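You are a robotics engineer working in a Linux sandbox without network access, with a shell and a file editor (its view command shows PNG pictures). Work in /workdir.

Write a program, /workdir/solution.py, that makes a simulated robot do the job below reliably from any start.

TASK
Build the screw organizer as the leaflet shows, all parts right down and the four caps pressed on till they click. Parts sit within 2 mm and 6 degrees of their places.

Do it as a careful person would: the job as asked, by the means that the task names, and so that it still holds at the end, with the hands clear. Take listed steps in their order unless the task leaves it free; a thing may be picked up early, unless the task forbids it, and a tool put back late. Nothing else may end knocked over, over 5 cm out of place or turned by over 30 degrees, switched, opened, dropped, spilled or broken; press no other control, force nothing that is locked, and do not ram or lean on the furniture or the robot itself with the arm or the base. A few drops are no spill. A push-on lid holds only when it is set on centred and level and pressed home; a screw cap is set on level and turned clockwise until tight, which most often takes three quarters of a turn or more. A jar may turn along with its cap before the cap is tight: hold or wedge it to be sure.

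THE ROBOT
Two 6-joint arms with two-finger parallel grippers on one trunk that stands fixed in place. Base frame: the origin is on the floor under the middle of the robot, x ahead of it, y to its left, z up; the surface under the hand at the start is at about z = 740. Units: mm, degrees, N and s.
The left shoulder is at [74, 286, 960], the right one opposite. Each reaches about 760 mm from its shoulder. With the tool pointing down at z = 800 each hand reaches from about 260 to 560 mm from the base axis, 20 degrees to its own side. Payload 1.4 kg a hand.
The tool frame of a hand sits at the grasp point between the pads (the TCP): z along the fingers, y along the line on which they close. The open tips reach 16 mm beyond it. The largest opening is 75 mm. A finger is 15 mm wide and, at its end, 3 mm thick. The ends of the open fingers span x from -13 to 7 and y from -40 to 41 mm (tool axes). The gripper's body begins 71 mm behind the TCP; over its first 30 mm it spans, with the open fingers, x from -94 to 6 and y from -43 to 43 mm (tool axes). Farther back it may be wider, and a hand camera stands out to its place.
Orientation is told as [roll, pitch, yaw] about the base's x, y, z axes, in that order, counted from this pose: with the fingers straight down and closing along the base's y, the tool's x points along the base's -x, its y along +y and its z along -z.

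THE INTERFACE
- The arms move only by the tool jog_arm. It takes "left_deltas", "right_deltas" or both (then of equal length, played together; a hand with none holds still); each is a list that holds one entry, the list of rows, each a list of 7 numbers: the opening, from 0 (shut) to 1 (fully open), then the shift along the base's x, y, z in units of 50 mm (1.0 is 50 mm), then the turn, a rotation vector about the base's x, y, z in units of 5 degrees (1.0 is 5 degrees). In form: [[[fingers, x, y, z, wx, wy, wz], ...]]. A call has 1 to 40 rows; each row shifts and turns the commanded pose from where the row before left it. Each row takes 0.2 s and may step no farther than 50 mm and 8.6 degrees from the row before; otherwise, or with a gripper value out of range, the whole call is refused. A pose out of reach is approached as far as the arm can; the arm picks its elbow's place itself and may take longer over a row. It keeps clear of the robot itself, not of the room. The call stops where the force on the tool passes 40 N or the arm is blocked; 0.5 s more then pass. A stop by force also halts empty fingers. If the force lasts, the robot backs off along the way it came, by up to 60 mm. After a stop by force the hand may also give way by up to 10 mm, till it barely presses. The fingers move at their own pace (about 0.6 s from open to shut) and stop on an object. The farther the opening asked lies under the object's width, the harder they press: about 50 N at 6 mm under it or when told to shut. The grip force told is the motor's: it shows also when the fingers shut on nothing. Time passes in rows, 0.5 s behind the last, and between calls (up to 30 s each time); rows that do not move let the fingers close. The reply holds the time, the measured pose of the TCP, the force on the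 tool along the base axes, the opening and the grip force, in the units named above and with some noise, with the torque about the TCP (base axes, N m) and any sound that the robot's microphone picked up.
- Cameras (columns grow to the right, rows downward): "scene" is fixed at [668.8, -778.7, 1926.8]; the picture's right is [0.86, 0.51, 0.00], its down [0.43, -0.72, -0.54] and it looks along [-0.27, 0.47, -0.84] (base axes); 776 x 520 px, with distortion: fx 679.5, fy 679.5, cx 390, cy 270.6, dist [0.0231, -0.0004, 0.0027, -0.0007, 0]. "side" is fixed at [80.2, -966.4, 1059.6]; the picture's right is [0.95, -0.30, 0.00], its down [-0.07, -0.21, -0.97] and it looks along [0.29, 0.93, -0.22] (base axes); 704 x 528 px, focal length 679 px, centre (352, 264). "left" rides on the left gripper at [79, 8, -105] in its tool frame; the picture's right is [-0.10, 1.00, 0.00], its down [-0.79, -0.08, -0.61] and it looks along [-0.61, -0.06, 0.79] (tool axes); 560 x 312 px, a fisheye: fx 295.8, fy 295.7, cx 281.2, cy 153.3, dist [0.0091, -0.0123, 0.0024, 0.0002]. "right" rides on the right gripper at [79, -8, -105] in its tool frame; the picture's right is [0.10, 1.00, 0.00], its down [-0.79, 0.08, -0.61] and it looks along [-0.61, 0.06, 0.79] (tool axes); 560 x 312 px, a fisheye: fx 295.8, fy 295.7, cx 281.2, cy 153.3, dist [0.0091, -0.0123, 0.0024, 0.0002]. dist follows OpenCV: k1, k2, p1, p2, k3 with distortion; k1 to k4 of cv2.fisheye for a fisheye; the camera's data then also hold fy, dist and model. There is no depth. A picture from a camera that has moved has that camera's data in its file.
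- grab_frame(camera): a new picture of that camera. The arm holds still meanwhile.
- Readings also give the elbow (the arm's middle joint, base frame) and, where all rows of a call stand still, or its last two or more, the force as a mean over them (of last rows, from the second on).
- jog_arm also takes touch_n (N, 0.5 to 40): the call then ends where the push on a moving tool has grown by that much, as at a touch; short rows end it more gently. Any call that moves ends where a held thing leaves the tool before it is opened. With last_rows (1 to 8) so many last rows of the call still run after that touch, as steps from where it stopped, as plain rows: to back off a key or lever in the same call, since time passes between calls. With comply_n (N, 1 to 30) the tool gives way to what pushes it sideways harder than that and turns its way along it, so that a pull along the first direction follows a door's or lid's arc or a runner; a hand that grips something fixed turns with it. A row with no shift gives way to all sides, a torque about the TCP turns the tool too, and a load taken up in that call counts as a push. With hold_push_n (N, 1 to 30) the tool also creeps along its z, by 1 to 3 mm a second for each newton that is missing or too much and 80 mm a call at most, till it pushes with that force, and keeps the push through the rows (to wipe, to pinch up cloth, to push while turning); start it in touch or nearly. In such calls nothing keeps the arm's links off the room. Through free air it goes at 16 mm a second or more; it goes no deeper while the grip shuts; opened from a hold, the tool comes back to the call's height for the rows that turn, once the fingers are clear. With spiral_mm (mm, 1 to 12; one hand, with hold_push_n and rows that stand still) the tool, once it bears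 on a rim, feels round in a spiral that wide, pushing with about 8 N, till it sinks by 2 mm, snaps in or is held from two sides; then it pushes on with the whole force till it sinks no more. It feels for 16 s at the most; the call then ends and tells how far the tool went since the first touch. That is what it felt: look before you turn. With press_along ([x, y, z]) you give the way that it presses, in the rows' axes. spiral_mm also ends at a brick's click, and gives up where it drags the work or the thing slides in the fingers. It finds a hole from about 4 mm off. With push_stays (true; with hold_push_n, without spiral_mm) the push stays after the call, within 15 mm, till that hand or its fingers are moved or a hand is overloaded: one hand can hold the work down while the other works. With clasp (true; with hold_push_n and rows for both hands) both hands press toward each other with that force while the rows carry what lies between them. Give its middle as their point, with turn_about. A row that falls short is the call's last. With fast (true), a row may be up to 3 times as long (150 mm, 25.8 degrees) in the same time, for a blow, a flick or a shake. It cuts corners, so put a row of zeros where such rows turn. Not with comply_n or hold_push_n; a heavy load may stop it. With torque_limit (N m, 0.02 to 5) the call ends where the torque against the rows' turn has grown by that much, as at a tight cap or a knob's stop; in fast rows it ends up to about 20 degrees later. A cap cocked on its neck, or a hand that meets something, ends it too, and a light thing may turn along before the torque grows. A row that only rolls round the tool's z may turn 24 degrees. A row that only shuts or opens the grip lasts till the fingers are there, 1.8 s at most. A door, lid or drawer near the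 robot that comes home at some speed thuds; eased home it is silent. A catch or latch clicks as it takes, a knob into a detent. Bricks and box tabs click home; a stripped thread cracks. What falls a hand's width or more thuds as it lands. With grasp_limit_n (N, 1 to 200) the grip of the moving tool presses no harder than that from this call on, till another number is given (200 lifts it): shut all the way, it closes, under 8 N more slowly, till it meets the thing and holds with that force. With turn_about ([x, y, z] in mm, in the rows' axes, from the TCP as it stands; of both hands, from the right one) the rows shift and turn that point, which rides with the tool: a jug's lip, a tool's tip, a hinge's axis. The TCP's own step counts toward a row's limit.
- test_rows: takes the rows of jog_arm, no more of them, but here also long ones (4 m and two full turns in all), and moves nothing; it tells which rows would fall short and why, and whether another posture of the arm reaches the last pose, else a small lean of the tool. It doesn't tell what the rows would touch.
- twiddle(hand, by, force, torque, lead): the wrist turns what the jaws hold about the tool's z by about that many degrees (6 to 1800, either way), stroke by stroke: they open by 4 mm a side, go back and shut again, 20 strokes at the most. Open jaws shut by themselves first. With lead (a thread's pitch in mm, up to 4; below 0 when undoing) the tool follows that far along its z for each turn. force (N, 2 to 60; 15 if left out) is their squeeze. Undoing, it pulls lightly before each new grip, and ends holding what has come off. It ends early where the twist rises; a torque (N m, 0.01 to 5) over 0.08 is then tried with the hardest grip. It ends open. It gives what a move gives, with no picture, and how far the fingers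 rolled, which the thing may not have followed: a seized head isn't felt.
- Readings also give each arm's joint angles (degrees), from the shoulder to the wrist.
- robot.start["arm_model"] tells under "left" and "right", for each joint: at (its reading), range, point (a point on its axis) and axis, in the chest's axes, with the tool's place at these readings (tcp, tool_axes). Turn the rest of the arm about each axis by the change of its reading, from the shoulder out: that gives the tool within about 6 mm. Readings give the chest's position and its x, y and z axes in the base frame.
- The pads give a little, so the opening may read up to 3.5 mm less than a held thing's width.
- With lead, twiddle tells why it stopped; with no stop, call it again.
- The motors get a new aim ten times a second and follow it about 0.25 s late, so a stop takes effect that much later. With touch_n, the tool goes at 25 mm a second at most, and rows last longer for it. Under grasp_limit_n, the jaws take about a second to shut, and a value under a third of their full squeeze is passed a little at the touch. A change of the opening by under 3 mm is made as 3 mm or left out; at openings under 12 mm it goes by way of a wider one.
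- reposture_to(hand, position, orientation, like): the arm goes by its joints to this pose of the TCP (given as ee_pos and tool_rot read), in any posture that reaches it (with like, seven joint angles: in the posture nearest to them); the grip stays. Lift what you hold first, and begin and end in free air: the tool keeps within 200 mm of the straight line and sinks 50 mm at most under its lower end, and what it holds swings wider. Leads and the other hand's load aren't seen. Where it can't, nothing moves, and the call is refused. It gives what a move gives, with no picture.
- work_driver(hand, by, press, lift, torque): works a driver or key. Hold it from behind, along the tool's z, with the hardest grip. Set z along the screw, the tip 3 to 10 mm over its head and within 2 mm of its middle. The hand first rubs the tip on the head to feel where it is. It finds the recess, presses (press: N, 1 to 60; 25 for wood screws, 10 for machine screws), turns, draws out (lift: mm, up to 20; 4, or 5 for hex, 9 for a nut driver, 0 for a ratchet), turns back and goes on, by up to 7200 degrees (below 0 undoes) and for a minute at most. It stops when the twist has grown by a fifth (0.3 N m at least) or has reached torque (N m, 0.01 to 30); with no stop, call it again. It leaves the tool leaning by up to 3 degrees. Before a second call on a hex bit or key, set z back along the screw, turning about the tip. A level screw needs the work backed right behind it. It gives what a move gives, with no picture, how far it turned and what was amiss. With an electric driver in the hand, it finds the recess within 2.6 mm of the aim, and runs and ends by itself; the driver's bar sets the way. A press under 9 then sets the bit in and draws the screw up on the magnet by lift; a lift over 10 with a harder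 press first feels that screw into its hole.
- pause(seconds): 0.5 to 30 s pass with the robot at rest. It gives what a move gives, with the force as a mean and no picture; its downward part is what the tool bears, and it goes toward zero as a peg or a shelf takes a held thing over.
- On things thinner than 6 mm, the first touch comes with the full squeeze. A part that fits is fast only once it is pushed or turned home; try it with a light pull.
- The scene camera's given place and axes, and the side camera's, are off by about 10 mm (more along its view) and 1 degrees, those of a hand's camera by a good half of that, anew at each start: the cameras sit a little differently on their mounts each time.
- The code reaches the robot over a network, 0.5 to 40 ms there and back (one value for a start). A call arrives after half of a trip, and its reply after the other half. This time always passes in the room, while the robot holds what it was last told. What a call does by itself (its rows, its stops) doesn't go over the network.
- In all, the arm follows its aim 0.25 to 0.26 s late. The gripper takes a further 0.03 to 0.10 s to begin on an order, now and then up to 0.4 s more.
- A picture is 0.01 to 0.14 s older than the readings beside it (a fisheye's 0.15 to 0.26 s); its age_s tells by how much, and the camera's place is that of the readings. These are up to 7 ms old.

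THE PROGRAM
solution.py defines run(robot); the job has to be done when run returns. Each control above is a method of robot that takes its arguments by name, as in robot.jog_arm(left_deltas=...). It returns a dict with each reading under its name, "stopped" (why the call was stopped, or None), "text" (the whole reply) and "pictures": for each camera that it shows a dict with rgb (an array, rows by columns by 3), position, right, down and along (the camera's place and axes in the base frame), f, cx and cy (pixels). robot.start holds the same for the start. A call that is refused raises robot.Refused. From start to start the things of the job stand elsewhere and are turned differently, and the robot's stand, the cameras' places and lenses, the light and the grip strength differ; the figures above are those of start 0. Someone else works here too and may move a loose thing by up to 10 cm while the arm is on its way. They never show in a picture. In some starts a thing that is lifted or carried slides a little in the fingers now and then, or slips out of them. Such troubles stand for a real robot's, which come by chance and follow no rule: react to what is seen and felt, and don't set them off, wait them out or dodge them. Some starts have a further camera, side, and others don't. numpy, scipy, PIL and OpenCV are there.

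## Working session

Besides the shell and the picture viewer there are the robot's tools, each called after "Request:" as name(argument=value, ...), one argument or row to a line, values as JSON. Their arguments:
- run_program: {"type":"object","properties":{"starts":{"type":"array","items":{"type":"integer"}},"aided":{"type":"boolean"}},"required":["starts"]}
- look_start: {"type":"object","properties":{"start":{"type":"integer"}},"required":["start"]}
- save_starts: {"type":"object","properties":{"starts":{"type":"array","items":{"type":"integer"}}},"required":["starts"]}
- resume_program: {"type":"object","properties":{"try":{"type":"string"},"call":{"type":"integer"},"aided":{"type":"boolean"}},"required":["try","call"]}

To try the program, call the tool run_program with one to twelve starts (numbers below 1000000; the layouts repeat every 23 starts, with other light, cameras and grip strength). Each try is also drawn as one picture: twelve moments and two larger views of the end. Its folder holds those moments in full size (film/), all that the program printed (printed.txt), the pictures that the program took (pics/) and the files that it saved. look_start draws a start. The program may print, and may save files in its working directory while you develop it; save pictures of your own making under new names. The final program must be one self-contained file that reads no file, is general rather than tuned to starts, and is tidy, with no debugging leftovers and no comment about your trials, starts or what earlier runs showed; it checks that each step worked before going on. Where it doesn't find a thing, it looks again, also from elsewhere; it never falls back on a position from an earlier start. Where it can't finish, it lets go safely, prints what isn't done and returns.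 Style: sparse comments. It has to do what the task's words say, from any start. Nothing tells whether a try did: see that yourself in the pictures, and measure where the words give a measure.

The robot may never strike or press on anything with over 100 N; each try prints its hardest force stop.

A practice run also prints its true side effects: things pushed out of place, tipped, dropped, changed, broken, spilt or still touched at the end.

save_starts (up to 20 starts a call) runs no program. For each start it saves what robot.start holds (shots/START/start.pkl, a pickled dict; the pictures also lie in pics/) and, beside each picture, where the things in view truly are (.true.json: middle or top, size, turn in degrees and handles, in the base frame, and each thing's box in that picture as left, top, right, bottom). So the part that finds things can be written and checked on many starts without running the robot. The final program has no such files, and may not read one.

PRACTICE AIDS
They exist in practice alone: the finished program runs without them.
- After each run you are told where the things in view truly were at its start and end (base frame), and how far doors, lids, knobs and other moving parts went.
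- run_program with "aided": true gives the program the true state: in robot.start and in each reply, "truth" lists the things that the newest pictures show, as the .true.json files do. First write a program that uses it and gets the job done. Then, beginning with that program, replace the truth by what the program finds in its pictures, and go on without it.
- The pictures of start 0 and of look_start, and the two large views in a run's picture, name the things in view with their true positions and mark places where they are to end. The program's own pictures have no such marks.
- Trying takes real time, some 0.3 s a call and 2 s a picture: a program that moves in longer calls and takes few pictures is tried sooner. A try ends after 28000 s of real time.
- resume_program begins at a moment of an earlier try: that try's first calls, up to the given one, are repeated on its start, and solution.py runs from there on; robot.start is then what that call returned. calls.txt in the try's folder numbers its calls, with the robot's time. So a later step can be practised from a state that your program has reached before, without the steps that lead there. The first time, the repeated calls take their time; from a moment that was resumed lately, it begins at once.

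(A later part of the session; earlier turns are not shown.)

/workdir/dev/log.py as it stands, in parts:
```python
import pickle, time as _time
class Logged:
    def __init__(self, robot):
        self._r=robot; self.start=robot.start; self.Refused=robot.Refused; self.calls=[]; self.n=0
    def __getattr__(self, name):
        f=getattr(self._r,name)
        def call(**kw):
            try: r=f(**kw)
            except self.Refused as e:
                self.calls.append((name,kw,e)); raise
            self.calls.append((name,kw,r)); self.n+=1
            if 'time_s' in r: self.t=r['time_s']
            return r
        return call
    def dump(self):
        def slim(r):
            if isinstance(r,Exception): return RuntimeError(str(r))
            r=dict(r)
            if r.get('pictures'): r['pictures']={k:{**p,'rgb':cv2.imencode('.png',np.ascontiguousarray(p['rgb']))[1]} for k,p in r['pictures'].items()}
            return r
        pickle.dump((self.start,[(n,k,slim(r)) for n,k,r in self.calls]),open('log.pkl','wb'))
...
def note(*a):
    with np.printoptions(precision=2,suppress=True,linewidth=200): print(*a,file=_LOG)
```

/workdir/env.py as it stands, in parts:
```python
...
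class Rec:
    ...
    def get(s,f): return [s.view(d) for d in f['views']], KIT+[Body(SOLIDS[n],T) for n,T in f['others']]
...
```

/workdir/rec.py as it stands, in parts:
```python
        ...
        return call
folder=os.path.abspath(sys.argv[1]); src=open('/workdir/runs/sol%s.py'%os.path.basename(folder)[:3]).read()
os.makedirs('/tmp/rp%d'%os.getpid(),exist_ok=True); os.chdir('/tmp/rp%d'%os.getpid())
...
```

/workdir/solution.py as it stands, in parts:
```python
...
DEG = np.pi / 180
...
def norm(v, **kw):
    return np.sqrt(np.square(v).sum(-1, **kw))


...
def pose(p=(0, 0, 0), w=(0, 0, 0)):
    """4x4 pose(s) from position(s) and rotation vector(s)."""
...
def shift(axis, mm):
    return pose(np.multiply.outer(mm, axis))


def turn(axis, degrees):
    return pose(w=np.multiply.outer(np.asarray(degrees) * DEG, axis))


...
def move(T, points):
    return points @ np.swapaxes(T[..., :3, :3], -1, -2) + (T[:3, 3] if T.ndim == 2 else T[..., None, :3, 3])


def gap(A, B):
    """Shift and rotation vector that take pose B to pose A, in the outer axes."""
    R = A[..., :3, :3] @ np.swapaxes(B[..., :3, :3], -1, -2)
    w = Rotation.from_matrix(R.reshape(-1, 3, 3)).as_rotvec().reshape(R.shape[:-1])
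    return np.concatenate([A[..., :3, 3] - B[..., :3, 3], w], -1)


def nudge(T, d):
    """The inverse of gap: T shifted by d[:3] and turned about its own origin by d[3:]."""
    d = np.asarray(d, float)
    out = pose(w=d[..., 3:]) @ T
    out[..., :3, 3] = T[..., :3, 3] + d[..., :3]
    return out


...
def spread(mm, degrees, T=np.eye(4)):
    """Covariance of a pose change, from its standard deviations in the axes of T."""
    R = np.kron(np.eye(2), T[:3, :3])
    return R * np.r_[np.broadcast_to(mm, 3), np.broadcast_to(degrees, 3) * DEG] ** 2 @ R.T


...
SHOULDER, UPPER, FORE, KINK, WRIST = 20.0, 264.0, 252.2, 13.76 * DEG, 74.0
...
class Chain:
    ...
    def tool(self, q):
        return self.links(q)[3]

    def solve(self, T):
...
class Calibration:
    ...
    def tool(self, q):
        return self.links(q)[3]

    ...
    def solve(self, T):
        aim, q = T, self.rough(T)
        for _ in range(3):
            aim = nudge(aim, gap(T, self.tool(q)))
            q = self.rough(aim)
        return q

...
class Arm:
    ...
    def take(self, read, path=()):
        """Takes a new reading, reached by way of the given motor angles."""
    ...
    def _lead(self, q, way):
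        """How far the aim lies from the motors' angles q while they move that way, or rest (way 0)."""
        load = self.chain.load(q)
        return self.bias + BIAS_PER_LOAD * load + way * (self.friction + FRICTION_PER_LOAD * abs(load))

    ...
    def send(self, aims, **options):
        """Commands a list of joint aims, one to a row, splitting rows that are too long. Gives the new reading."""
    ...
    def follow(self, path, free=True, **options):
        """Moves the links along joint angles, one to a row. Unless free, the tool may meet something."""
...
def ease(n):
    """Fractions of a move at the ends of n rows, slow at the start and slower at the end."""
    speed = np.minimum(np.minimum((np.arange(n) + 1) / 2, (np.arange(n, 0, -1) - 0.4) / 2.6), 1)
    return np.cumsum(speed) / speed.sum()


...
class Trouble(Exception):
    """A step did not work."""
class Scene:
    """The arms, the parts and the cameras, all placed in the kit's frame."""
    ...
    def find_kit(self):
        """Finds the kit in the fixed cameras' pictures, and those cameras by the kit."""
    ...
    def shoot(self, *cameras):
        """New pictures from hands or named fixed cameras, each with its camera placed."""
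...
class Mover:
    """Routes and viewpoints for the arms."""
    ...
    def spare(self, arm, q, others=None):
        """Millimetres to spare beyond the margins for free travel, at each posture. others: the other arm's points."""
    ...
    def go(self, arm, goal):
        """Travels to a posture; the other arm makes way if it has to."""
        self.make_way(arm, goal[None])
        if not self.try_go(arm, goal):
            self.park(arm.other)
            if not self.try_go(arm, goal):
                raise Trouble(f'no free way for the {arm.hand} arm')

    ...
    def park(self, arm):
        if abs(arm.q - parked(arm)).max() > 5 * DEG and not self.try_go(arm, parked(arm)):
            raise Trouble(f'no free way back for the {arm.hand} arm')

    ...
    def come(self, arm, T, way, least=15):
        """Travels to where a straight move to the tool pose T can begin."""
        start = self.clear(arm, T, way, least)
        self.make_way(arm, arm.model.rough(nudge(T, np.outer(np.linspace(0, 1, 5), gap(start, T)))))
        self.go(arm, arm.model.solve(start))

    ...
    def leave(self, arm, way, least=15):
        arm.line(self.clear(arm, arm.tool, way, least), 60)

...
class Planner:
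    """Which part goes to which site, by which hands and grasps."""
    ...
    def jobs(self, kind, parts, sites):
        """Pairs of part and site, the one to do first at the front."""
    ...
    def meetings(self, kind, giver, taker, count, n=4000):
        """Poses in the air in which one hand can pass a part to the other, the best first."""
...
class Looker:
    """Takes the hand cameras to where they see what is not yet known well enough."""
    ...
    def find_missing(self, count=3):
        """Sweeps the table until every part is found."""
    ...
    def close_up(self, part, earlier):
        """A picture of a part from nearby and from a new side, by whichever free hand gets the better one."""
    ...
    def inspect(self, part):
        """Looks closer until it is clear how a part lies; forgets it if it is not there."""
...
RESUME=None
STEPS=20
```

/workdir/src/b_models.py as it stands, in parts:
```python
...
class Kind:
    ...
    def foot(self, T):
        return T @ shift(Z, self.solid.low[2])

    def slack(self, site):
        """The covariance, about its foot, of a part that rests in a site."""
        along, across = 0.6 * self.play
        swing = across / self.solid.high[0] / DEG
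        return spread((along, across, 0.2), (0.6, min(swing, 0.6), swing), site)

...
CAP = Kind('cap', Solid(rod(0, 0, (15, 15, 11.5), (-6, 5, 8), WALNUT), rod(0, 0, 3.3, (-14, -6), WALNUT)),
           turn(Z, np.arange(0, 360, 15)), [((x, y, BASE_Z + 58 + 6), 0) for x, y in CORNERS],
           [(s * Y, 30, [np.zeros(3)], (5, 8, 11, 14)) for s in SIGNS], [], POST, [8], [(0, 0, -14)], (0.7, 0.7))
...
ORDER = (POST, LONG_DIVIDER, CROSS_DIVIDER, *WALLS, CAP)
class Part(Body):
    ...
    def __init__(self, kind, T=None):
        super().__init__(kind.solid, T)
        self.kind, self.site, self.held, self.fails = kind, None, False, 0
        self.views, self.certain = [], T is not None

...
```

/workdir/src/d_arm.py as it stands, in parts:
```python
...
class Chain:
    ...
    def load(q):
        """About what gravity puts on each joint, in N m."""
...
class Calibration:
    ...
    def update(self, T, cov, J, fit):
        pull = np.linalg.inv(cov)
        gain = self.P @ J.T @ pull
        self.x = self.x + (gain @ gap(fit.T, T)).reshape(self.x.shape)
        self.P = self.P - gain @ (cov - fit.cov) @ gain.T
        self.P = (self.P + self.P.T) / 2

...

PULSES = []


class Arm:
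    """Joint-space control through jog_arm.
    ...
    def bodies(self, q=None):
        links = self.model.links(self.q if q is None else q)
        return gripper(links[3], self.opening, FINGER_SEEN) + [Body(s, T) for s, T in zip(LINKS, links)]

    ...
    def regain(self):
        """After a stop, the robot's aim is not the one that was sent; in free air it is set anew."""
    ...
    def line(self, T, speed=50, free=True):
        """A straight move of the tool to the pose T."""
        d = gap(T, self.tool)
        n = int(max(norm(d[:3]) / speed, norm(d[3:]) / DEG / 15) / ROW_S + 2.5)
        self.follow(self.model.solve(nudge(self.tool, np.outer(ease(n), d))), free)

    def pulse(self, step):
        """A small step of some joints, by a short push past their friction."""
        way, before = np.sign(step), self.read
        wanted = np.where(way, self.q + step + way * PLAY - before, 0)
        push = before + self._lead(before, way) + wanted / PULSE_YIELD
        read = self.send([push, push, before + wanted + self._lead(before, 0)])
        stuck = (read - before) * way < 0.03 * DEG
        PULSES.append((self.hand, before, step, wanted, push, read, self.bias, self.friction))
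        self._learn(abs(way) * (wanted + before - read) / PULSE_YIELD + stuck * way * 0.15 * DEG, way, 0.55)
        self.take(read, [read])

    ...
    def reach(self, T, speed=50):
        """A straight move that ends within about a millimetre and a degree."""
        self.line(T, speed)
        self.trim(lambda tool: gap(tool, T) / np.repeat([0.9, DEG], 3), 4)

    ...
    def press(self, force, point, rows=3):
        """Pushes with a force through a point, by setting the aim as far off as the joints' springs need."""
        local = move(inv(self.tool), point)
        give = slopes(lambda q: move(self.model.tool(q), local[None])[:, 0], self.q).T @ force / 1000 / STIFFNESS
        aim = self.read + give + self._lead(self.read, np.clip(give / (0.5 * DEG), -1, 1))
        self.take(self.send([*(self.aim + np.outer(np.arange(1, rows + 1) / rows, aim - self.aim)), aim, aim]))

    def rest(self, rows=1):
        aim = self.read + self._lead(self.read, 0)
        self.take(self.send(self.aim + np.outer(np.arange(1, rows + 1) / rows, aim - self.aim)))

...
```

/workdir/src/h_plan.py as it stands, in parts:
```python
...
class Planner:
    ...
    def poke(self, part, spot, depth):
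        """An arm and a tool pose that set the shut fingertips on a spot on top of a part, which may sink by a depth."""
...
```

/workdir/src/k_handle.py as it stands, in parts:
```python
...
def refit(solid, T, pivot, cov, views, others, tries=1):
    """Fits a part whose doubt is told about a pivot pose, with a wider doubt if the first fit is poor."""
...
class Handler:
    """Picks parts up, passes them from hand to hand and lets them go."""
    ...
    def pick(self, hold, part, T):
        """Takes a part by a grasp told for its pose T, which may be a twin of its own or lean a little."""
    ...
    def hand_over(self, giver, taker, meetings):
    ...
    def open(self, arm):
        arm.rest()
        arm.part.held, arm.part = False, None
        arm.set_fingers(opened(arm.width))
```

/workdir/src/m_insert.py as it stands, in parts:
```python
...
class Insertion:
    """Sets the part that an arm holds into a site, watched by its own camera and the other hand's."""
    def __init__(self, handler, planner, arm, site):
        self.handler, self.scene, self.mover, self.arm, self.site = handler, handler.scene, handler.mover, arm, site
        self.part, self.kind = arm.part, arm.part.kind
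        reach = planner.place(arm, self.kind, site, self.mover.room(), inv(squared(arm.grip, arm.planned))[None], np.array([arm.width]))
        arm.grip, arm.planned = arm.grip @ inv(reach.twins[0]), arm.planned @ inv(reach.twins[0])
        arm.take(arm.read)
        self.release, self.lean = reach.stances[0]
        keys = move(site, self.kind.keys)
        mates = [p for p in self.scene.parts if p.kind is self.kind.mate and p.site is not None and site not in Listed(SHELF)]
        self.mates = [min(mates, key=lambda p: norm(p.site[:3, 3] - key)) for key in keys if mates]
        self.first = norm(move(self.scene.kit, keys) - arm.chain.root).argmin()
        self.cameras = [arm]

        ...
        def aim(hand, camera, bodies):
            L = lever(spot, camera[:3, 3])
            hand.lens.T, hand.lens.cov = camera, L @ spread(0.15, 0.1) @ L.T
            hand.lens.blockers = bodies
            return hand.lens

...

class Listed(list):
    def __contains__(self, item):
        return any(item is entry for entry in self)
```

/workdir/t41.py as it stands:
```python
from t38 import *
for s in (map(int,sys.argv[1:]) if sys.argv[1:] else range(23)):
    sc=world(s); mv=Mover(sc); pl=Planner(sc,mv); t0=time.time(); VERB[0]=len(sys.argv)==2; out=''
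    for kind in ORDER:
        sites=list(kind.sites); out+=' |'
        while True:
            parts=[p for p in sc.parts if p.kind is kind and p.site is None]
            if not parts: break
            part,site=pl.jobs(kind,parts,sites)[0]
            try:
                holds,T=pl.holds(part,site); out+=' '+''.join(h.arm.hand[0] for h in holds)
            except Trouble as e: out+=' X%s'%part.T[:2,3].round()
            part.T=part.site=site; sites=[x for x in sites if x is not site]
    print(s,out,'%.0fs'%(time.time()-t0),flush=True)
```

```bash
cd /workdir && python - <<'E'
def sub(f,a,b,n=1):
    s=open('/workdir/'+f).read(); assert s.count(a)>=1,(f,a); open('/workdir/'+f,'w').write(s.replace(a,b) if n==0 else s.replace(a,b,n))
f='src/m_insert.py'
sub(f,"""        keys = move(site, self.kind.keys)
        mates = [p for p in self.scene.parts if p.kind is self.kind.mate and p.site is not None and site not in Listed(SHELF)]
        self.mates = [min(mates, key=lambda p: norm(p.site[:3, 3] - key)) for key in keys if mates]
""","""        keys = move(site, self.kind.keys)
        self.mates = [p for key in keys for p in self.scene.parts
                      if p.kind is self.kind.mate and p.site is not None and norm(p.site[:2, 3] - key[:2]) < 40]
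""")
sub(f,"""

class Listed(list):
    def __contains__(self, item):
        return any(item is entry for entry in self)
""","")
sub('src/b_models.py',"self.kind, self.site, self.held, self.fails = kind, None, False, 0","self.kind, self.site, self.held, self.clicked, self.fails = kind, None, False, False, 0")
E
cat > src/p_main.py <<'E'


# ---------------------------------------------------------------- the job

class Builder:
    def __init__(self, robot):
        self.scene = Scene(robot)
        self.mover = Mover(self.scene)
        self.looker, self.planner = Looker(self.scene, self.mover), Planner(self.scene, self.mover)
        self.handler = Handler(self.scene, self.mover)

    def open_sites(self, kind):
        return [site for site in kind.sites if not any(part.site is site for part in self.scene.parts)]

    def carry(self, part, site):
        """Takes a part to a site, through as many hands as it needs. Gives pictures of it as it was let go."""
        for _ in range(5):
            holds, T = self.planner.holds(part, site)
            if not part.held:
                self.handler.pick(holds[0], part, T)
            elif len(holds) > 1:
                self.handler.hand_over(*holds[:2], self.planner.meetings(part.kind, *holds[:2], 6))
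            else:
                return Insertion(self.handler, self.planner, holds[0].arm, site).run()
        raise Trouble(f'the {part.kind.name} does not come to lie right in the hand')

    def locate(self, part, site, views):
        """Finds a part that was let go in or over a site. Gives how high its keys stand."""
        kind, others, views = part.kind, self.scene.bodies(part), list(views)
        rise = max(part.T[2, 3] - site[2, 3], 0)
        middle = shift(Z, -rise / 2) @ part.T
        for _ in range(3):
            home = refit(part.solid, site, kind.foot(site), kind.slack(site), views, others)
            free = refit(part.solid, middle, middle, spread((0.8, 0.8, 1 + rise / 2), 2), views, others, 2)
            fit = free if free.score > home.score + 0.06 * home.count else home
            note(' LOCATE', 'home', gap(home.T, site) / np.repeat([1, DEG], 3), 'q %.2f n %d s %.0f' % (home.quality, home.count, home.score),
                 'free', gap(free.T, site) / np.repeat([1, DEG], 3), 'q %.2f n %d s %.0f' % (free.quality, free.count, free.score))
            if fit.quality > 0.5 and fit.count > 50:
                break
            views += self.looker.close_up(part, views)
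        off = move(fit.T, kind.keys) - move(site, kind.keys)
        if fit.quality < 0.4 or norm(off[:, :2]).max() > 6 or fit.T[2, 2] < 0.96:
            raise Trouble(f'the {kind.name} is not in its place')
        part.T = fit.T
        return off[:, 2]

    def finish(self, part, site, views):
        """Checks a part that was let go, and pushes it down until it is home."""
        for force in (15, 25, 32, None) if part.kind is CAP else (5, 10, 18, None):
            rises = self.locate(part, site, views)
            if rises.max() < (1 if force else 1.5) and (part.kind is not CAP or part.clicked or not force):
                note(' FINAL', gap(part.T, site) / np.repeat([1, DEG], 3))
                part.site, part.certain = site, True
                return
            if force:
                along = np.clip((rises - rises.mean()) @ part.kind.keys[:, 0] / 8, -40, 40) * bool(part.kind.stock)
                spot = move(part.T, np.array([along, 0, part.solid.high[2]]))
                views = self.handler.push(*self.planner.poke(part, spot, rises.mean()), part, rises.mean(), force)
        raise Trouble(f'the {part.kind.name} does not go down')

    def begin(self):
        self.scene.find_kit()
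        for arm in self.scene.arms:
            self.mover.park(arm)
        self.looker.find_missing()

    def step(self):
        """Sets one more part in; tells whether there was one."""
        for kind in ORDER:
            sites = self.open_sites(kind)
            if sites:
                parts = [part for part in self.scene.parts if part.kind is kind and part.site is None and part.T is not None]
                if not parts:
                    self.looker.find_missing()
                    return True
                part, site = next(((p, self.site) for p in parts if p.held), None) or self.planner.jobs(kind, parts, sites)[0]
                self.site = site
                try:
                    self.finish(part, site, self.carry(part, site))
                except Trouble as trouble:
                    note('TROUBLE', trouble)
                    part.fails += 1
                    self.recover()
                return True
        return False

    def recover(self):
        """Gets the arms clear and finds out where the parts are now."""
        for arm in self.scene.arms:
            if arm.part is not None and arm.opening < arm.width - 3.7:
                arm.part.held, arm.part.T, arm.part = False, None, None
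            if not arm.aim_known:
                arm.regain()
            if self.mover.spare(arm, arm.q[None], np.full((1, 3), 1e4))[0] < 0:
                self.mover.leave(arm, Z)
        for part in self.scene.parts:
            if part.T is not None and not part.certain and not part.held:
                part.views = []
                self.looker.inspect(part)
        if any(part.T is None for part in self.scene.parts):
            self.looker.find_missing()
E
cat >> src/k_handle.py <<'E'

    def push(self, arm, tool, part, depth, force):
        """Pushes a part down with the shut fingertips. Gives a picture of it afterwards."""
        arm.asked = 0
        self.mover.come(arm, tool, Z, 20)
        self.scene.shoot(arm)
        arm.reach(shift(Z, 5) @ tool, 30)
        arm.line(shift(Z, -depth - 1) @ tool, 25, False)
        start = arm.tool
        for step in np.linspace(4, force, int(force / 7) + 1):
            arm.press(-step * Z, move(arm.tool, TIP * Z))
            part.clicked |= 'click' in arm.sounds
            note(' PUSH', step, gap(arm.tool, start) / np.repeat([1, DEG], 3), arm.force, part.clicked)
            if 'click' in arm.sounds or norm(gap(arm.tool, start)[:2]) > 3:
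                break
        arm.rest(3)
        self.mover.leave(arm, Z)
        return self.scene.shoot(arm)
E
cat > dev/full.py <<'E'
import os, traceback
def save_state(b, robot, name):
    sc=b.scene
    def site(p):
        return None if p.site is None else [k for k,s in enumerate(p.kind.sites) if s is p.site][0]
    st=dict(parts=[(p.T,site(p),p.held,p.fails,p.certain) for p in sc.parts],mounts=sc.mounts,start=robot.start,
            arms=[(dict(x=a.model.x,P=a.model.P,kit=a.model.kit),{k:v for k,v in vars(a).items() if k not in('robot','chain','lens','model','part','other')},
                   None if a.part is None else sc.parts.index(a.part)) for a in sc.arms], n=robot.n)
    pickle.dump(st,open(name,'wb'))
def load_state(b, st):
    sc=b.scene; sc.mounts=st['mounts']
    for p,(T,k,p.held,p.fails,p.certain) in zip(sc.parts,st['parts']):
        p.T=T; p.site=None if k is None else p.kind.sites[k]
    for a,(m,d,k) in zip(sc.arms,st['arms']):
        vars(a.model).update(m); vars(a).update(d); a.part=None if k is None else sc.parts[k]
def run(robot):
    robot=Logged(robot); st=None
    if RESUME:
        st=pickle.load(open(RESUME,'rb')); robot.start=st['start']; robot.n=st['n']
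    b=Builder(robot); t0=_time.time(); robot.deadline=t0+60*MINUTES
    seq=PLANS.get(int(os.getcwd().split('start')[-1].split('_')[0])) if 'start' in os.getcwd() else globals().get('SEQ')
    if seq:
        full=b.open_sites; seq=[(ORDER['plxwsc'.index(g[0])],[int(c) for c in g[1:]]) for g in seq.split()]
        def staged(kind):
            for k,idx in seq:
                left=[s for s in full(k) if any(s is k.sites[i] for i in idx)]
                if left: return left if k is kind else []
            return []
        b.open_sites=staged
    try:
        if st: load_state(b,st)
        else: b.begin()
        for k in range(STEPS):
            save_state(b,robot,'state%d.pkl'%robot.n)
            note('=== step',sum(p.site is not None for p in b.scene.parts),'call',robot.n,'t',getattr(robot,'t',0),'real %.0f cpu %.0f'%(_time.time()-t0,_time.process_time()))
            if not b.step(): break
    except TimeUp: note('time is up')
    except Exception: note(traceback.format_exc()); print(traceback.format_exc()[-300:])
    finally:
        save_state(b,robot,'state%d.pkl'%robot.n)
        note('=== end',sum(p.site is not None for p in b.scene.parts),'call',robot.n,'t',getattr(robot,'t',0),'real %.0f cpu %.0f'%(_time.time()-t0,_time.process_time())); robot.dump()
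E
python - <<'E'
def sub(f,a,b,n=1):
    s=open('/workdir/'+f).read(); assert s.count(a)>=1,(f,a); open('/workdir/'+f,'w').write(s.replace(a,b) if n==0 else s.replace(a,b,n))
sub('dev/log.py',"class Logged:\n","class TimeUp(BaseException): pass\nclass Logged:\n    deadline=1e99\n")
sub('dev/log.py',"            try: r=f(**kw)\n","            if _time.time()>self.deadline: raise TimeUp\n            try: r=f(**kw)\n")
sub('src/d_arm.py',"PULSES = []\n\n\n","")
sub('src/d_arm.py',"        PULSES.append((self.hand, before, step, wanted, push, read, self.bias, self.friction))\n","")
E
cat > build.py <<'E'
import sys,glob
src=''.join(open(f).read() for f in sorted(glob.glob('/workdir/src/*.py')))
opts=dict(RESUME=None,STEPS=60,MINUTES=70,PLANS={})
for extra in sys.argv[1:]:
    if ':' in extra:
        k,v=extra.split(':')
        for s in k.split(','): opts['PLANS'][int(s)]=v
    elif '=' in extra: k,v=extra.split('='); opts[k]=int(v) if v.isdigit() else '/workdir/runs/'+v
    else: src+='\n\n'+open(f'/workdir/dev/{extra}.py').read()
src+='\n'+''.join(f'{k}={v!r}\n' for k,v in opts.items())
open('/workdir/solution.py','w').write(src)
compile(src,'solution.py','exec'); print(len(src.splitlines()),'lines')
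E
cat t38.py | head -40; time python t41.py 8 7 22 2>&1 | tail -5
```

```text
from env import *
def world(s):
    sc=Scene(Fake(load(s))); K=kitT(s)
    for a in sc.arms: a.model.kit=K; a.model.x[0]=0
    t=truth(s); posts=[p for p in sc.parts if p.kind is POST]; caps=[p for p in sc.parts if p.kind is CAP]
    for o in t:
        c=np.array(o['centre'])-K[:3,3]; yaw=o['yaw']
        if 'corner post' in o['name']:
            p=posts.pop(); p.T=pose(c)@turn(Z,yaw)@(np.eye(4) if c[2]>30 else turn(Y,90)@turn(Z,90*RANDOM.integers(4))); p.info=o
        if 'cap' in o['name']:
            p=caps.pop(); p.info=o
            p.T=pose(c)@turn(Z,yaw)@turn(Y,o['tilt'])@shift(Z,3)
            p.T=shift(Z,max(0,-lowest(CAP.solid,p.T)))@p.T
    sc.parts=[p for p in sc.parts if p.T is not None]
    return sc
if __name__=='__main__':
  for s in (map(int,sys.argv[1:]) if sys.argv[1:] else range(23)):
    sc=world(s); mv=Mover(sc); out=[]; t0=time.time()
    for kind in ORDER:
        parts=[p for p in sc.parts if p.kind is kind]; gc=kind.grasps[2]
        pick={(a,p):Reach(a,kind,p.T,mv.room(p),20,7).cost for a in sc.arms for p in parts}
        place={(a,k):Reach(a,kind,S,mv.room(*parts),kind.entry+8,4).cost for a in sc.arms for k,S in enumerate(kind.sites)}
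        D=np.array([[min((pick[a,p]+place[a,k]+gc).min() for a in sc.arms) for k in range(len(kind.sites))] for p in parts])
        best=min(itertools.permutations(range(len(kind.sites)),len(parts)),key=lambda pm:sum(min(D[i,k],50) for i,k in enumerate(pm)))
        txt=''
        for i,k in enumerate(best):
            p=parts[i]; f=lambda tab,x:''.join(a.hand[0] for a in sc.arms if tab[a,x].min()<NEVER) or '-'
            txt+=' %.1f'%D[i,k] if D[i,k]<NEVER else ' [%s>%s %s]'%(f(pick,p),f(place,k),getattr(p,'info',{}).get('tilt',''))
        for i,k in enumerate(best): parts[i].T=kind.sites[k]
        out.append(txt)
    print(s,kitc(s).astype(int),' |'.join(out),flush=True)
8  | l r l l | r r | r r | l l | l l | r l r r 27s
7  | X[133. 263.] X[173. 343.] r r | r r | r r | lr r | r r | X[ 123. -101.] r r r 37s
22  | X[146. 303.] X[154. 174.] r l | r r | r r | lr lr | l r | r r r r 28s
real	1m32.652s
user	1m29.617s
sys	0m1.957s
```

```bash
cd /workdir && cat > dev/stops.py <<'E'
def stops(b, robot):
    sc=b.scene; sc.find_kit()
    for arm in sc.arms: b.mover.park(arm)
    arm=sc.arms[1]; sc.shoot(arm); arm.asked=0
    def probe(tag):
        c=arm.aim.copy(); out=[]
        for w in (1,-1):
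            q=arm.send(list(np.linspace(arm.aim,c+w*3*DEG,5)[1:])+[c+w*3*DEG]*3); out.append((arm.aim-q)/DEG)
        arm.take(arm.send(np.linspace(arm.aim,c,3)[1:])); note(tag,'centre',(out[0]+out[1]).ravel()/2-arm._lead(c,0)/DEG,'band',(out[0]-out[1]).ravel()/2)
    home=pose([0,-30,130])@turn(Y,170)
    b.mover.go(arm,arm.model.solve(home)); sc.shoot(arm); probe('start'); probe('again')
    for name,opt,z in (('touch',dict(touch_n=6),30),('touch',dict(touch_n=6),30),('force',{},-90)):
        arm.line(home); arm.line(shift(Z,-70)@home)
        d=gap(shift(Z,z-130)@home,arm.tool)
        try: arm.follow(arm.model.solve(nudge(arm.tool,np.outer(ease(12),d))),False,**opt); note('no stop',arm.tool[:3,3],arm.force)
        except Trouble as t: note(t,arm.tool[:3,3],arm.force)
        arm.line(home); probe('after '+name)
        arm.regain(); note('regained',robot.calls[-1][2]['text'][:200].replace('\n',' | ') if isinstance(robot.calls[-1][2],dict) else robot.calls[-1][2],arm.tool[:3,3]); probe('after regain')
    # out of reach
    try: arm.send([arm.chain.solve(shift(X,600)@arm.chain.tool(arm.aim))*[1,1,0,1,1,1]+[0,0,KINK,0,0,0]]*0+[arm.aim])
    except Trouble as t: note(t)
E
python - <<'E'
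def sub(f,a,b,n=1):
    s=open('/workdir/'+f).read(); assert s.count(a)>=1,(f,a); open('/workdir/'+f,'w').write(s.replace(a,b) if n==0 else s.replace(a,b,n))
sub('dev/full.py',"    if seq:\n","    if seq=='stops':\n        try: return stops(b,robot)\n        finally: robot.dump()\n    if seq:\n")
E
python build.py log stops full MINUTES=22 "46:stops" "55,60:p03 c0 w0 p2 s1 c23" "54,57:p01 s0 c01 p3 w0" "59,67:l01 x01 p12 w1 c12" "51:p12 w1 c12 p0 s0" "53:l01 x01 p03 w0" && cp solution.py runs/sol014.py; python - <<'E'
exec(open('/workdir/env.py').read())
print([ (k.name,[s[:2,3] for s in k.sites]) for k in ORDER])
print([(s,s%23) for s in (46,55,60,54,57,59,67,51,53)])
E
```

```text
2432 lines
[('corner post', [array([ -70., -100.]), array([  70., -100.]), array([ 70., 100.]), array([-70., 100.])]), ('long divider', [array([-22.5,   0. ]), array([22.5,  0. ])]), ('cross divider', [array([  0. , -33.2]), array([ 0. , 33.2])]), ('long wall', [array([-70.,   0.]), array([70.,  0.])]), ('short wall', [array([   0., -100.]), array([  0., 100.])]), ('cap', [array([ -70., -100.]), array([  70., -100.]), array([ 70., 100.]), array([-70., 100.])])]
[(46, 0), (55, 9), (60, 14), (54, 8), (57, 11), (59, 13), (67, 21), (51, 5), (53, 7)]
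```

```bash
cd /workdir && python build.py log stops full MINUTES=22 "46:stops" "55,60:p03 w0 c0 p2 s1 c23" "54,57:p0 c0 p23 s1 c23" "59,67:l01 x01 p12 w1 c12" "51:p12 w1 c12 p0" "53:l01 x01 p03 w0" && cp solution.py runs/sol014.py
```

```text
2432 lines
```

Request:
run_program(
  starts=[46,55,60,54,57,59,67,51,53],
)

```text
start 46: the program ran to its end; ended at 83 s after 47 calls; force stops 1, the hardest at 40 N; side effects: none; picture: runs/014_start46/film.png
truly, at the start (base frame, mm): corner post middle [269.0, 151.0, 775.0], turned -178.0 degrees; corner post middle [264.0, 224.0, 775.0], turned 8.0 degrees; corner post middle [533.0, 102.0, 775.0], turned -143.0 degrees; corner post middle [581.0, 189.0, 775.0], turned -156.0 degrees; long wall middle [482.0, 190.0, 778.0], turned -90.0 degrees; long wall middle [424.0, 190.0, 778.0], turned -90.0 degrees; short wall middle [366.0, 190.0, 778.0], turned -90.0 degrees; short wall middle [308.0, 190.0, 778.0], turned -90.0 degrees; long divider middle [424.0, -430.0, 777.0], turned -90.0 degrees; cross divider middle [308.0, -430.0, 775.0], turned -90.0 degrees; long divider middle [482.0, -430.0, 777.0], turned -90.0 degrees; cross divider middle [366.0, -430.0, 775.0], turned -90.0 degrees; post cap middle [260.0, -233.0, 751.0], turned -48.0 degrees; post cap middle [366.0, -288.0, 762.0], turned -90.0 degrees; post cap middle [424.0, -288.0, 762.0], turned -90.0 degrees; post cap middle [534.0, -227.0, 751.0], turned 121.0 degrees
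truly, at the end (base frame, mm): corner post middle [269.0, 151.0, 775.0], turned -178.0 degrees; corner post middle [264.0, 224.0, 775.0], turned 8.0 degrees; corner post middle [533.0, 102.0, 775.0], turned -143.0 degrees; corner post middle [581.0, 189.0, 775.0], turned -156.0 degrees; long wall middle [482.0, 190.0, 778.0], turned -90.0 degrees; long wall middle [424.0, 190.0, 778.0], turned -90.0 degrees; short wall middle [366.0, 190.0, 778.0], turned -90.0 degrees; short wall middle [308.0, 190.0, 778.0], turned -90.0 degrees; long divider middle [424.0, -430.0, 777.0], turned -90.0 degrees; cross divider middle [308.0, -430.0, 775.0], turned -90.0 degrees; long divider middle [482.0, -430.0, 777.0], turned -90.0 degrees; cross divider middle [366.0, -430.0, 775.0], turned -90.0 degrees; post cap middle [260.0, -233.0, 751.0], turned -48.0 degrees; post cap middle [366.0, -288.0, 762.0], turned -90.0 degrees; post cap middle [424.0, -288.0, 762.0], turned -90.0 degrees; post cap middle [534.0, -227.0, 751.0], turned 121.0 degrees

start 55: the program ran to its end; ended at 480 s after 370 calls; force stops 0; side effects: og post is still touched; picture: runs/014_start55/film.png
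truly, at the start (base frame, mm): corner post middle [251.0, 198.0, 775.0], turned -111.0 degrees; corner post middle [234.0, 365.0, 775.0], turned 8.0 degrees; corner post middle [534.0, 234.0, 775.0], turned 155.0 degrees; corner post middle [540.0, 295.0, 775.0], turned 12.0 degrees; long wall middle [482.0, 340.0, 778.0], turned -90.0 degrees; long wall middle [424.0, 340.0, 778.0], turned -90.0 degrees; short wall middle [366.0, 340.0, 778.0], turned -90.0 degrees; short wall middle [308.0, 340.0, 778.0], turned -90.0 degrees; long divider middle [424.0, -280.0, 777.0], turned -90.0 degrees; cross divider middle [308.0, -280.0, 775.0], turned -90.0 degrees; long divider middle [482.0, -280.0, 777.0], turned -90.0 degrees; cross divider middle [366.0, -280.0, 775.0], turned -90.0 degrees; post cap middle [264.0, -231.0, 751.0], turned -41.0 degrees; post cap middle [366.0, -138.0, 762.0], turned -90.0 degrees; post cap middle [424.0, -138.0, 762.0], turned -90.0 degrees; post cap middle [543.0, -141.0, 751.0], turned 42.0 degrees
truly, at the end (base frame, mm): corner post middle [466.0, 130.0, 806.0], turned 179.0 degrees; corner post middle [234.0, 365.0, 775.0], turned 8.0 degrees; corner post middle [325.0, -70.0, 790.0], turned 0.0 degrees; corner post middle [325.0, 130.0, 790.0], turned -90.0 degrees; long wall middle [482.0, 340.0, 778.0], turned -90.0 degrees; long wall middle [325.0, 30.0, 796.0], turned 90.0 degrees; short wall middle [366.0, 340.0, 778.0], turned -90.0 degrees; short wall middle [308.0, 340.0, 778.0], turned -90.0 degrees; long divider middle [424.0, -280.0, 777.0], turned -90.0 degrees; cross divider middle [308.0, -280.0, 775.0], turned -90.0 degrees; long divider middle [482.0, -280.0, 777.0], turned -90.0 degrees; cross divider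 middle [366.0, -280.0, 775.0], turned -90.0 degrees; post cap middle [264.0, -231.0, 751.0], turned -41.0 degrees; post cap middle [366.0, -138.0, 762.0], turned -90.0 degrees; post cap middle [325.0, -70.0, 828.0], turned -5.0 degrees; post cap middle [543.0, -141.0, 751.0], turned 42.0 degrees

start 60: the program ran to its end; ended at 473 s after 382 calls; force stops 0; side effects: og button is still touched; picture: runs/014_start60/film.png
truly, at the start (base frame, mm): corner post middle [247.0, 411.0, 775.0], turned 112.0 degrees; corner post middle [231.0, 304.0, 775.0], turned -176.0 degrees; corner post middle [531.0, 244.0, 775.0], turned 52.0 degrees; corner post middle [544.0, 314.0, 775.0], turned 49.0 degrees; long wall middle [482.0, 340.0, 778.0], turned -90.0 degrees; long wall middle [424.0, 340.0, 778.0], turned -90.0 degrees; short wall middle [366.0, 340.0, 778.0], turned -90.0 degrees; short wall middle [308.0, 340.0, 778.0], turned -90.0 degrees; long divider middle [424.0, -280.0, 777.0], turned -90.0 degrees; cross divider middle [308.0, -280.0, 775.0], turned -90.0 degrees; long divider middle [482.0, -280.0, 777.0], turned -90.0 degrees; cross divider middle [366.0, -280.0, 775.0], turned -90.0 degrees; post cap middle [227.0, -178.0, 751.0], turned -72.0 degrees; post cap middle [366.0, -138.0, 762.0], turned -90.0 degrees; post cap middle [424.0, -138.0, 762.0], turned -90.0 degrees; post cap middle [482.0, -138.0, 762.0], turned -90.0 degrees
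truly, at the end (base frame, mm): corner post middle [247.0, 411.0, 775.0], turned 112.0 degrees; corner post middle [305.0, 128.0, 790.0], turned -94.0 degrees; corner post middle [293.0, -72.0, 790.0], turned -3.0 degrees; corner post middle [544.0, 314.0, 775.0], turned 49.0 degrees; long wall middle [475.0, 328.0, 778.0], turned -94.0 degrees; long wall middle [299.0, 29.0, 796.0], turned 86.0 degrees; short wall middle [359.0, 335.0, 778.0], turned -94.0 degrees; short wall middle [301.0, 339.0, 778.0], turned -94.0 degrees; long divider middle [379.0, -287.0, 777.0], turned -94.0 degrees; cross divider middle [261.0, -280.0, 775.0], turned -94.0 degrees; long divider middle [437.0, -291.0, 777.0], turned -93.0 degrees; cross divider middle [319.0, -284.0, 775.0], turned -94.0 degrees; post cap middle [226.0, -178.0, 751.0], turned -71.0 degrees; post cap middle [329.0, -141.0, 762.0], turned -94.0 degrees; post cap middle [329.0, -67.0, 842.0], turned -39.0 degrees; post cap middle [445.0, -149.0, 762.0], turned -94.0 degrees

start 54: the program ran to its end; ended at 459 s after 357 calls; force stops 0; side effects: og wall is still touched; picture: runs/014_start54/film.png
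truly, at the start (base frame, mm): corner post middle [319.0, 368.0, 775.0], turned 158.0 degrees; corner post middle [316.0, 238.0, 775.0], turned -156.0 degrees; corner post middle [474.0, 198.0, 785.0], turned -90.0 degrees; corner post middle [574.0, 316.0, 775.0], turned -169.0 degrees; long wall middle [532.0, 340.0, 778.0], turned -90.0 degrees; long wall middle [474.0, 340.0, 778.0], turned -90.0 degrees; short wall middle [416.0, 340.0, 778.0], turned -90.0 degrees; short wall middle [358.0, 340.0, 778.0], turned -90.0 degrees; long divider middle [474.0, -280.0, 777.0], turned -90.0 degrees; cross divider middle [358.0, -280.0, 775.0], turned -90.0 degrees; long divider middle [532.0, -280.0, 777.0], turned -90.0 degrees; cross divider middle [416.0, -280.0, 775.0], turned -90.0 degrees; post cap middle [346.0, -185.0, 760.0], turned -90.0 degrees; post cap middle [416.0, -138.0, 762.0], turned -90.0 degrees; post cap middle [474.0, -138.0, 762.0], turned -90.0 degrees; post cap middle [532.0, -138.0, 762.0], turned -90.0 degrees
truly, at the end (base frame, mm): corner post middle [375.0, -70.0, 790.0], turned 0.0 degrees; corner post middle [375.0, 130.0, 790.0], turned -90.0 degrees; corner post middle [515.0, 130.0, 790.0], turned -180.0 degrees; corner post middle [574.0, 316.0, 775.0], turned -169.0 degrees; long wall middle [532.0, 340.0, 778.0], turned -90.0 degrees; long wall middle [474.0, 340.0, 778.0], turned -90.0 degrees; short wall middle [416.0, 340.0, 778.0], turned -90.0 degrees; short wall middle [446.0, 130.0, 796.0], turned -180.0 degrees; long divider middle [474.0, -280.0, 777.0], turned -90.0 degrees; cross divider middle [358.0, -280.0, 775.0], turned -90.0 degrees; long divider middle [532.0, -280.0, 777.0], turned -90.0 degrees;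 cross divider middle [416.0, -280.0, 775.0], turned -90.0 degrees; post cap middle [375.0, -70.0, 828.0], turned 72.0 degrees; post cap middle [416.0, -138.0, 762.0], turned -90.0 degrees; post cap middle [474.0, -138.0, 762.0], turned -90.0 degrees; post cap middle [532.0, -138.0, 762.0], turned -90.0 degrees

start 57: the program ran to its end; ended at 659 s after 315 calls; force stops 0; side effects: og button is still touched; picture: runs/014_start57/film.png
truly, at the start (base frame, mm): corner post middle [296.0, 269.0, 775.0], turned 99.0 degrees; corner post middle [274.0, 160.0, 775.0], turned 174.0 degrees; corner post middle [611.0, 298.0, 775.0], turned -50.0 degrees; corner post middle [573.0, 347.0, 775.0], turned 159.0 degrees; long wall middle [532.0, 290.0, 778.0], turned -90.0 degrees; long wall middle [474.0, 290.0, 778.0], turned -90.0 degrees; short wall middle [416.0, 290.0, 778.0], turned -90.0 degrees; short wall middle [358.0, 290.0, 778.0], turned -90.0 degrees; long divider middle [474.0, -330.0, 777.0], turned -90.0 degrees; cross divider middle [358.0, -330.0, 775.0], turned -90.0 degrees; long divider middle [532.0, -330.0, 777.0], turned -90.0 degrees; cross divider middle [416.0, -330.0, 775.0], turned -90.0 degrees; post cap middle [306.0, -180.0, 751.0], turned 91.0 degrees; post cap middle [416.0, -188.0, 762.0], turned -90.0 degrees; post cap middle [474.0, -188.0, 762.0], turned -90.0 degrees; post cap middle [580.0, -102.0, 751.0], turned 137.0 degrees
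truly, at the end (base frame, mm): corner post middle [296.0, 269.0, 775.0], turned 99.0 degrees; corner post middle [274.0, 160.0, 775.0], turned 174.0 degrees; corner post middle [329.0, -119.0, 792.0], turned -5.0 degrees; corner post middle [586.0, 387.0, 752.0], turned 155.0 degrees; long wall middle [522.0, 278.0, 778.0], turned -95.0 degrees; long wall middle [464.0, 283.0, 778.0], turned -95.0 degrees; short wall middle [406.0, 288.0, 778.0], turned -95.0 degrees; short wall middle [349.0, 293.0, 778.0], turned -95.0 degrees; long divider middle [410.0, -334.0, 777.0], turned -95.0 degrees; cross divider middle [297.0, -326.0, 775.0], turned -95.0 degrees; long divider middle [470.0, -339.0, 777.0], turned -95.0 degrees; cross divider middle [355.0, -329.0, 775.0], turned -95.0 degrees; post cap middle [267.0, -177.0, 751.0], turned 99.0 degrees; post cap middle [366.0, -187.0, 762.0], turned -95.0 degrees; post cap middle [374.0, -121.0, 854.0], turned -81.0 degrees; post cap middle [580.0, -102.0, 751.0], turned 137.0 degrees

start 59: the program ran to its end; ended at 543 s after 371 calls; force stops 0; side effects: og post is still touched; picture: runs/014_start59/film.png
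truly, at the start (base frame, mm): corner post middle [403.0, 386.0, 784.0], turned 55.0 degrees; corner post middle [428.0, 182.0, 784.0], turned 100.0 degrees; corner post middle [612.0, 274.0, 775.0], turned -4.0 degrees; corner post middle [588.0, 193.0, 775.0], turned -176.0 degrees; long wall middle [532.0, 290.0, 778.0], turned -90.0 degrees; long wall middle [474.0, 290.0, 778.0], turned -90.0 degrees; short wall middle [416.0, 290.0, 778.0], turned -90.0 degrees; short wall middle [358.0, 290.0, 778.0], turned -90.0 degrees; long divider middle [474.0, -330.0, 777.0], turned -90.0 degrees; cross divider middle [358.0, -330.0, 775.0], turned -90.0 degrees; long divider middle [532.0, -330.0, 777.0], turned -90.0 degrees; cross divider middle [416.0, -330.0, 775.0], turned -90.0 degrees; post cap middle [320.0, -181.0, 751.0], turned -172.0 degrees; post cap middle [416.0, -188.0, 762.0], turned -90.0 degrees; post cap middle [474.0, -188.0, 762.0], turned -90.0 degrees; post cap middle [619.0, -167.0, 751.0], turned 169.0 degrees
truly, at the end (base frame, mm): corner post middle [403.0, 386.0, 784.0], turned 55.0 degrees; corner post middle [515.0, -120.0, 790.0], turned 89.0 degrees; corner post middle [612.0, 274.0, 775.0], turned -4.0 degrees; corner post middle [517.0, 80.0, 805.0], turned -179.0 degrees; long wall middle [532.0, 290.0, 778.0], turned -90.0 degrees; long wall middle [474.0, 290.0, 778.0], turned -90.0 degrees; short wall middle [416.0, 290.0, 778.0], turned -90.0 degrees; short wall middle [358.0, 290.0, 778.0], turned -90.0 degrees; long divider middle [467.0, -21.0, 791.0], turned 90.0 degrees; cross divider middle [445.0, -54.0, 793.0], turned -1.0 degrees; long divider middle [422.0, -20.0, 791.0], turned 90.0 degrees; cross divider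 middle [445.0, 13.0, 793.0], turned 0.0 degrees; post cap middle [320.0, -181.0, 751.0], turned -172.0 degrees; post cap middle [416.0, -188.0, 762.0], turned -90.0 degrees; post cap middle [474.0, -188.0, 762.0], turned -90.0 degrees; post cap middle [619.0, -167.0, 751.0], turned 169.0 degrees

start 67: the program ran to its end; ended at 570 s after 405 calls; force stops 0; side effects: og post is still touched; picture: runs/014_start67/film.png
truly, at the start (base frame, mm): corner post middle [391.0, 282.0, 784.0], turned 72.0 degrees; corner post middle [286.0, -267.0, 775.0], turned 118.0 degrees; corner post middle [616.0, 125.0, 775.0], turned -158.0 degrees; corner post middle [611.0, 200.0, 775.0], turned 147.0 degrees; long wall middle [532.0, 190.0, 778.0], turned -90.0 degrees; long wall middle [474.0, 190.0, 778.0], turned -90.0 degrees; short wall middle [416.0, 190.0, 778.0], turned -90.0 degrees; short wall middle [358.0, 190.0, 778.0], turned -90.0 degrees; long divider middle [474.0, -430.0, 777.0], turned -90.0 degrees; cross divider middle [358.0, -430.0, 775.0], turned -90.0 degrees; long divider middle [532.0, -430.0, 777.0], turned -90.0 degrees; cross divider middle [416.0, -430.0, 775.0], turned -90.0 degrees; post cap middle [321.0, -214.0, 751.0], turned -124.0 degrees; post cap middle [392.0, -327.0, 760.0], turned 154.0 degrees; post cap middle [474.0, -288.0, 762.0], turned -90.0 degrees; post cap middle [566.0, -247.0, 751.0], turned -1.0 degrees
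truly, at the end (base frame, mm): corner post middle [391.0, 282.0, 784.0], turned 72.0 degrees; corner post middle [515.0, -221.0, 798.0], turned 90.0 degrees; corner post middle [616.0, 125.0, 775.0], turned -158.0 degrees; corner post middle [611.0, 200.0, 775.0], turned 147.0 degrees; long wall middle [532.0, 190.0, 778.0], turned -90.0 degrees; long wall middle [474.0, 190.0, 778.0], turned -90.0 degrees; short wall middle [416.0, 190.0, 778.0], turned -90.0 degrees; short wall middle [358.0, 190.0, 778.0], turned -90.0 degrees; long divider middle [423.0, -119.0, 791.0], turned 90.0 degrees; cross divider middle [446.0, -87.0, 793.0], turned -1.0 degrees; long divider middle [468.0, -121.0, 791.0], turned 90.0 degrees; cross divider middle [446.0, -153.0, 793.0], turned -2.0 degrees; post cap middle [321.0, -214.0, 751.0], turned -124.0 degrees; post cap middle [392.0, -327.0, 760.0], turned 154.0 degrees; post cap middle [474.0, -288.0, 762.0], turned -90.0 degrees; post cap middle [566.0, -247.0, 751.0], turned -2.0 degrees

start 51: the program ran to its end; ended at 488 s after 426 calls; force stops 0; side effects: og button is still touched; picture: runs/014_start51/film.png
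truly, at the start (base frame, mm): corner post middle [337.0, 115.0, 775.0], turned 93.0 degrees; corner post middle [355.0, 287.0, 775.0], turned -4.0 degrees; corner post middle [642.0, 265.0, 775.0], turned -31.0 degrees; corner post middle [651.0, 367.0, 775.0], turned 137.0 degrees; long wall middle [582.0, 340.0, 778.0], turned -90.0 degrees; long wall middle [524.0, 340.0, 778.0], turned -90.0 degrees; short wall middle [466.0, 340.0, 778.0], turned -90.0 degrees; short wall middle [408.0, 340.0, 778.0], turned -90.0 degrees; long divider middle [524.0, -280.0, 777.0], turned -90.0 degrees; cross divider middle [408.0, -280.0, 775.0], turned -90.0 degrees; long divider middle [582.0, -280.0, 777.0], turned -90.0 degrees; cross divider middle [466.0, -280.0, 775.0], turned -90.0 degrees; post cap middle [392.0, -172.0, 760.0], turned -55.0 degrees; post cap middle [466.0, -138.0, 762.0], turned -90.0 degrees; post cap middle [524.0, -138.0, 762.0], turned -90.0 degrees; post cap middle [650.0, -103.0, 751.0], turned 179.0 degrees
truly, at the end (base frame, mm): corner post middle [565.0, -70.0, 790.0], turned 89.0 degrees; corner post middle [565.0, 130.0, 790.0], turned -180.0 degrees; corner post middle [642.0, 265.0, 775.0], turned -31.0 degrees; corner post middle [651.0, 367.0, 775.0], turned 137.0 degrees; long wall middle [582.0, 340.0, 778.0], turned -90.0 degrees; long wall middle [566.0, 30.0, 796.0], turned 90.0 degrees; short wall middle [466.0, 340.0, 778.0], turned -90.0 degrees; short wall middle [408.0, 340.0, 778.0], turned -90.0 degrees; long divider middle [524.0, -280.0, 777.0], turned -90.0 degrees; cross divider middle [408.0, -280.0, 775.0], turned -90.0 degrees; long divider middle [582.0, -280.0, 777.0], turned -90.0 degrees; cross divider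 middle [466.0, -280.0, 775.0], turned -90.0 degrees; post cap middle [567.0, 130.0, 843.0], turned 1.0 degrees; post cap middle [466.0, -138.0, 762.0], turned -90.0 degrees; post cap middle [524.0, -138.0, 762.0], turned -90.0 degrees; post cap middle [650.0, -103.0, 751.0], turned 179.0 degrees

start 53: the program ran to its end; ended at 486 s after 410 calls; force stops 0; side effects: og board is still touched; og long is still touched; og button is still touched; picture: runs/014_start53/film.png
truly, at the start (base frame, mm): corner post middle [411.0, -270.0, 775.0], turned -50.0 degrees; corner post middle [376.0, -317.0, 775.0], turned -169.0 degrees; corner post middle [718.0, 123.0, 775.0], turned 177.0 degrees; corner post middle [678.0, 43.0, 775.0], turned 84.0 degrees; long wall middle [632.0, 90.0, 778.0], turned -90.0 degrees; long wall middle [574.0, 90.0, 778.0], turned -90.0 degrees; short wall middle [516.0, 90.0, 778.0], turned -90.0 degrees; short wall middle [458.0, 90.0, 778.0], turned -90.0 degrees; long divider middle [574.0, -530.0, 777.0], turned -90.0 degrees; cross divider middle [458.0, -530.0, 775.0], turned -90.0 degrees; long divider middle [632.0, -530.0, 777.0], turned -90.0 degrees; cross divider middle [516.0, -530.0, 775.0], turned -90.0 degrees; post cap middle [458.0, -388.0, 762.0], turned -90.0 degrees; post cap middle [516.0, -388.0, 762.0], turned -90.0 degrees; post cap middle [574.0, -388.0, 762.0], turned -90.0 degrees; post cap middle [670.0, -321.0, 751.0], turned 174.0 degrees
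truly, at the end (base frame, mm): corner post middle [411.0, -270.0, 775.0], turned -50.0 degrees; corner post middle [376.0, -317.0, 775.0], turned -169.0 degrees; corner post middle [718.0, 123.0, 775.0], turned 177.0 degrees; corner post middle [678.0, 43.0, 775.0], turned 84.0 degrees; long wall middle [630.0, 88.0, 778.0], turned -91.0 degrees; long wall middle [572.0, 89.0, 778.0], turned -91.0 degrees; short wall middle [514.0, 90.0, 778.0], turned -91.0 degrees; short wall middle [456.0, 91.0, 778.0], turned -91.0 degrees; long divider middle [560.0, -221.0, 791.0], turned 89.0 degrees; cross divider middle [445.0, -529.0, 775.0], turned -91.0 degrees; long divider middle [527.0, -226.0, 795.0], turned 87.0 degrees; cross divider middle [503.0, -530.0, 775.0], turned -91.0 degrees; post cap middle [448.0, -387.0, 762.0], turned -91.0 degrees; post cap middle [504.0, -388.0, 762.0], turned -89.0 degrees; post cap middle [563.0, -389.0, 762.0], turned -91.0 degrees; post cap middle [670.0, -321.0, 751.0], turned 174.0 degrees
```

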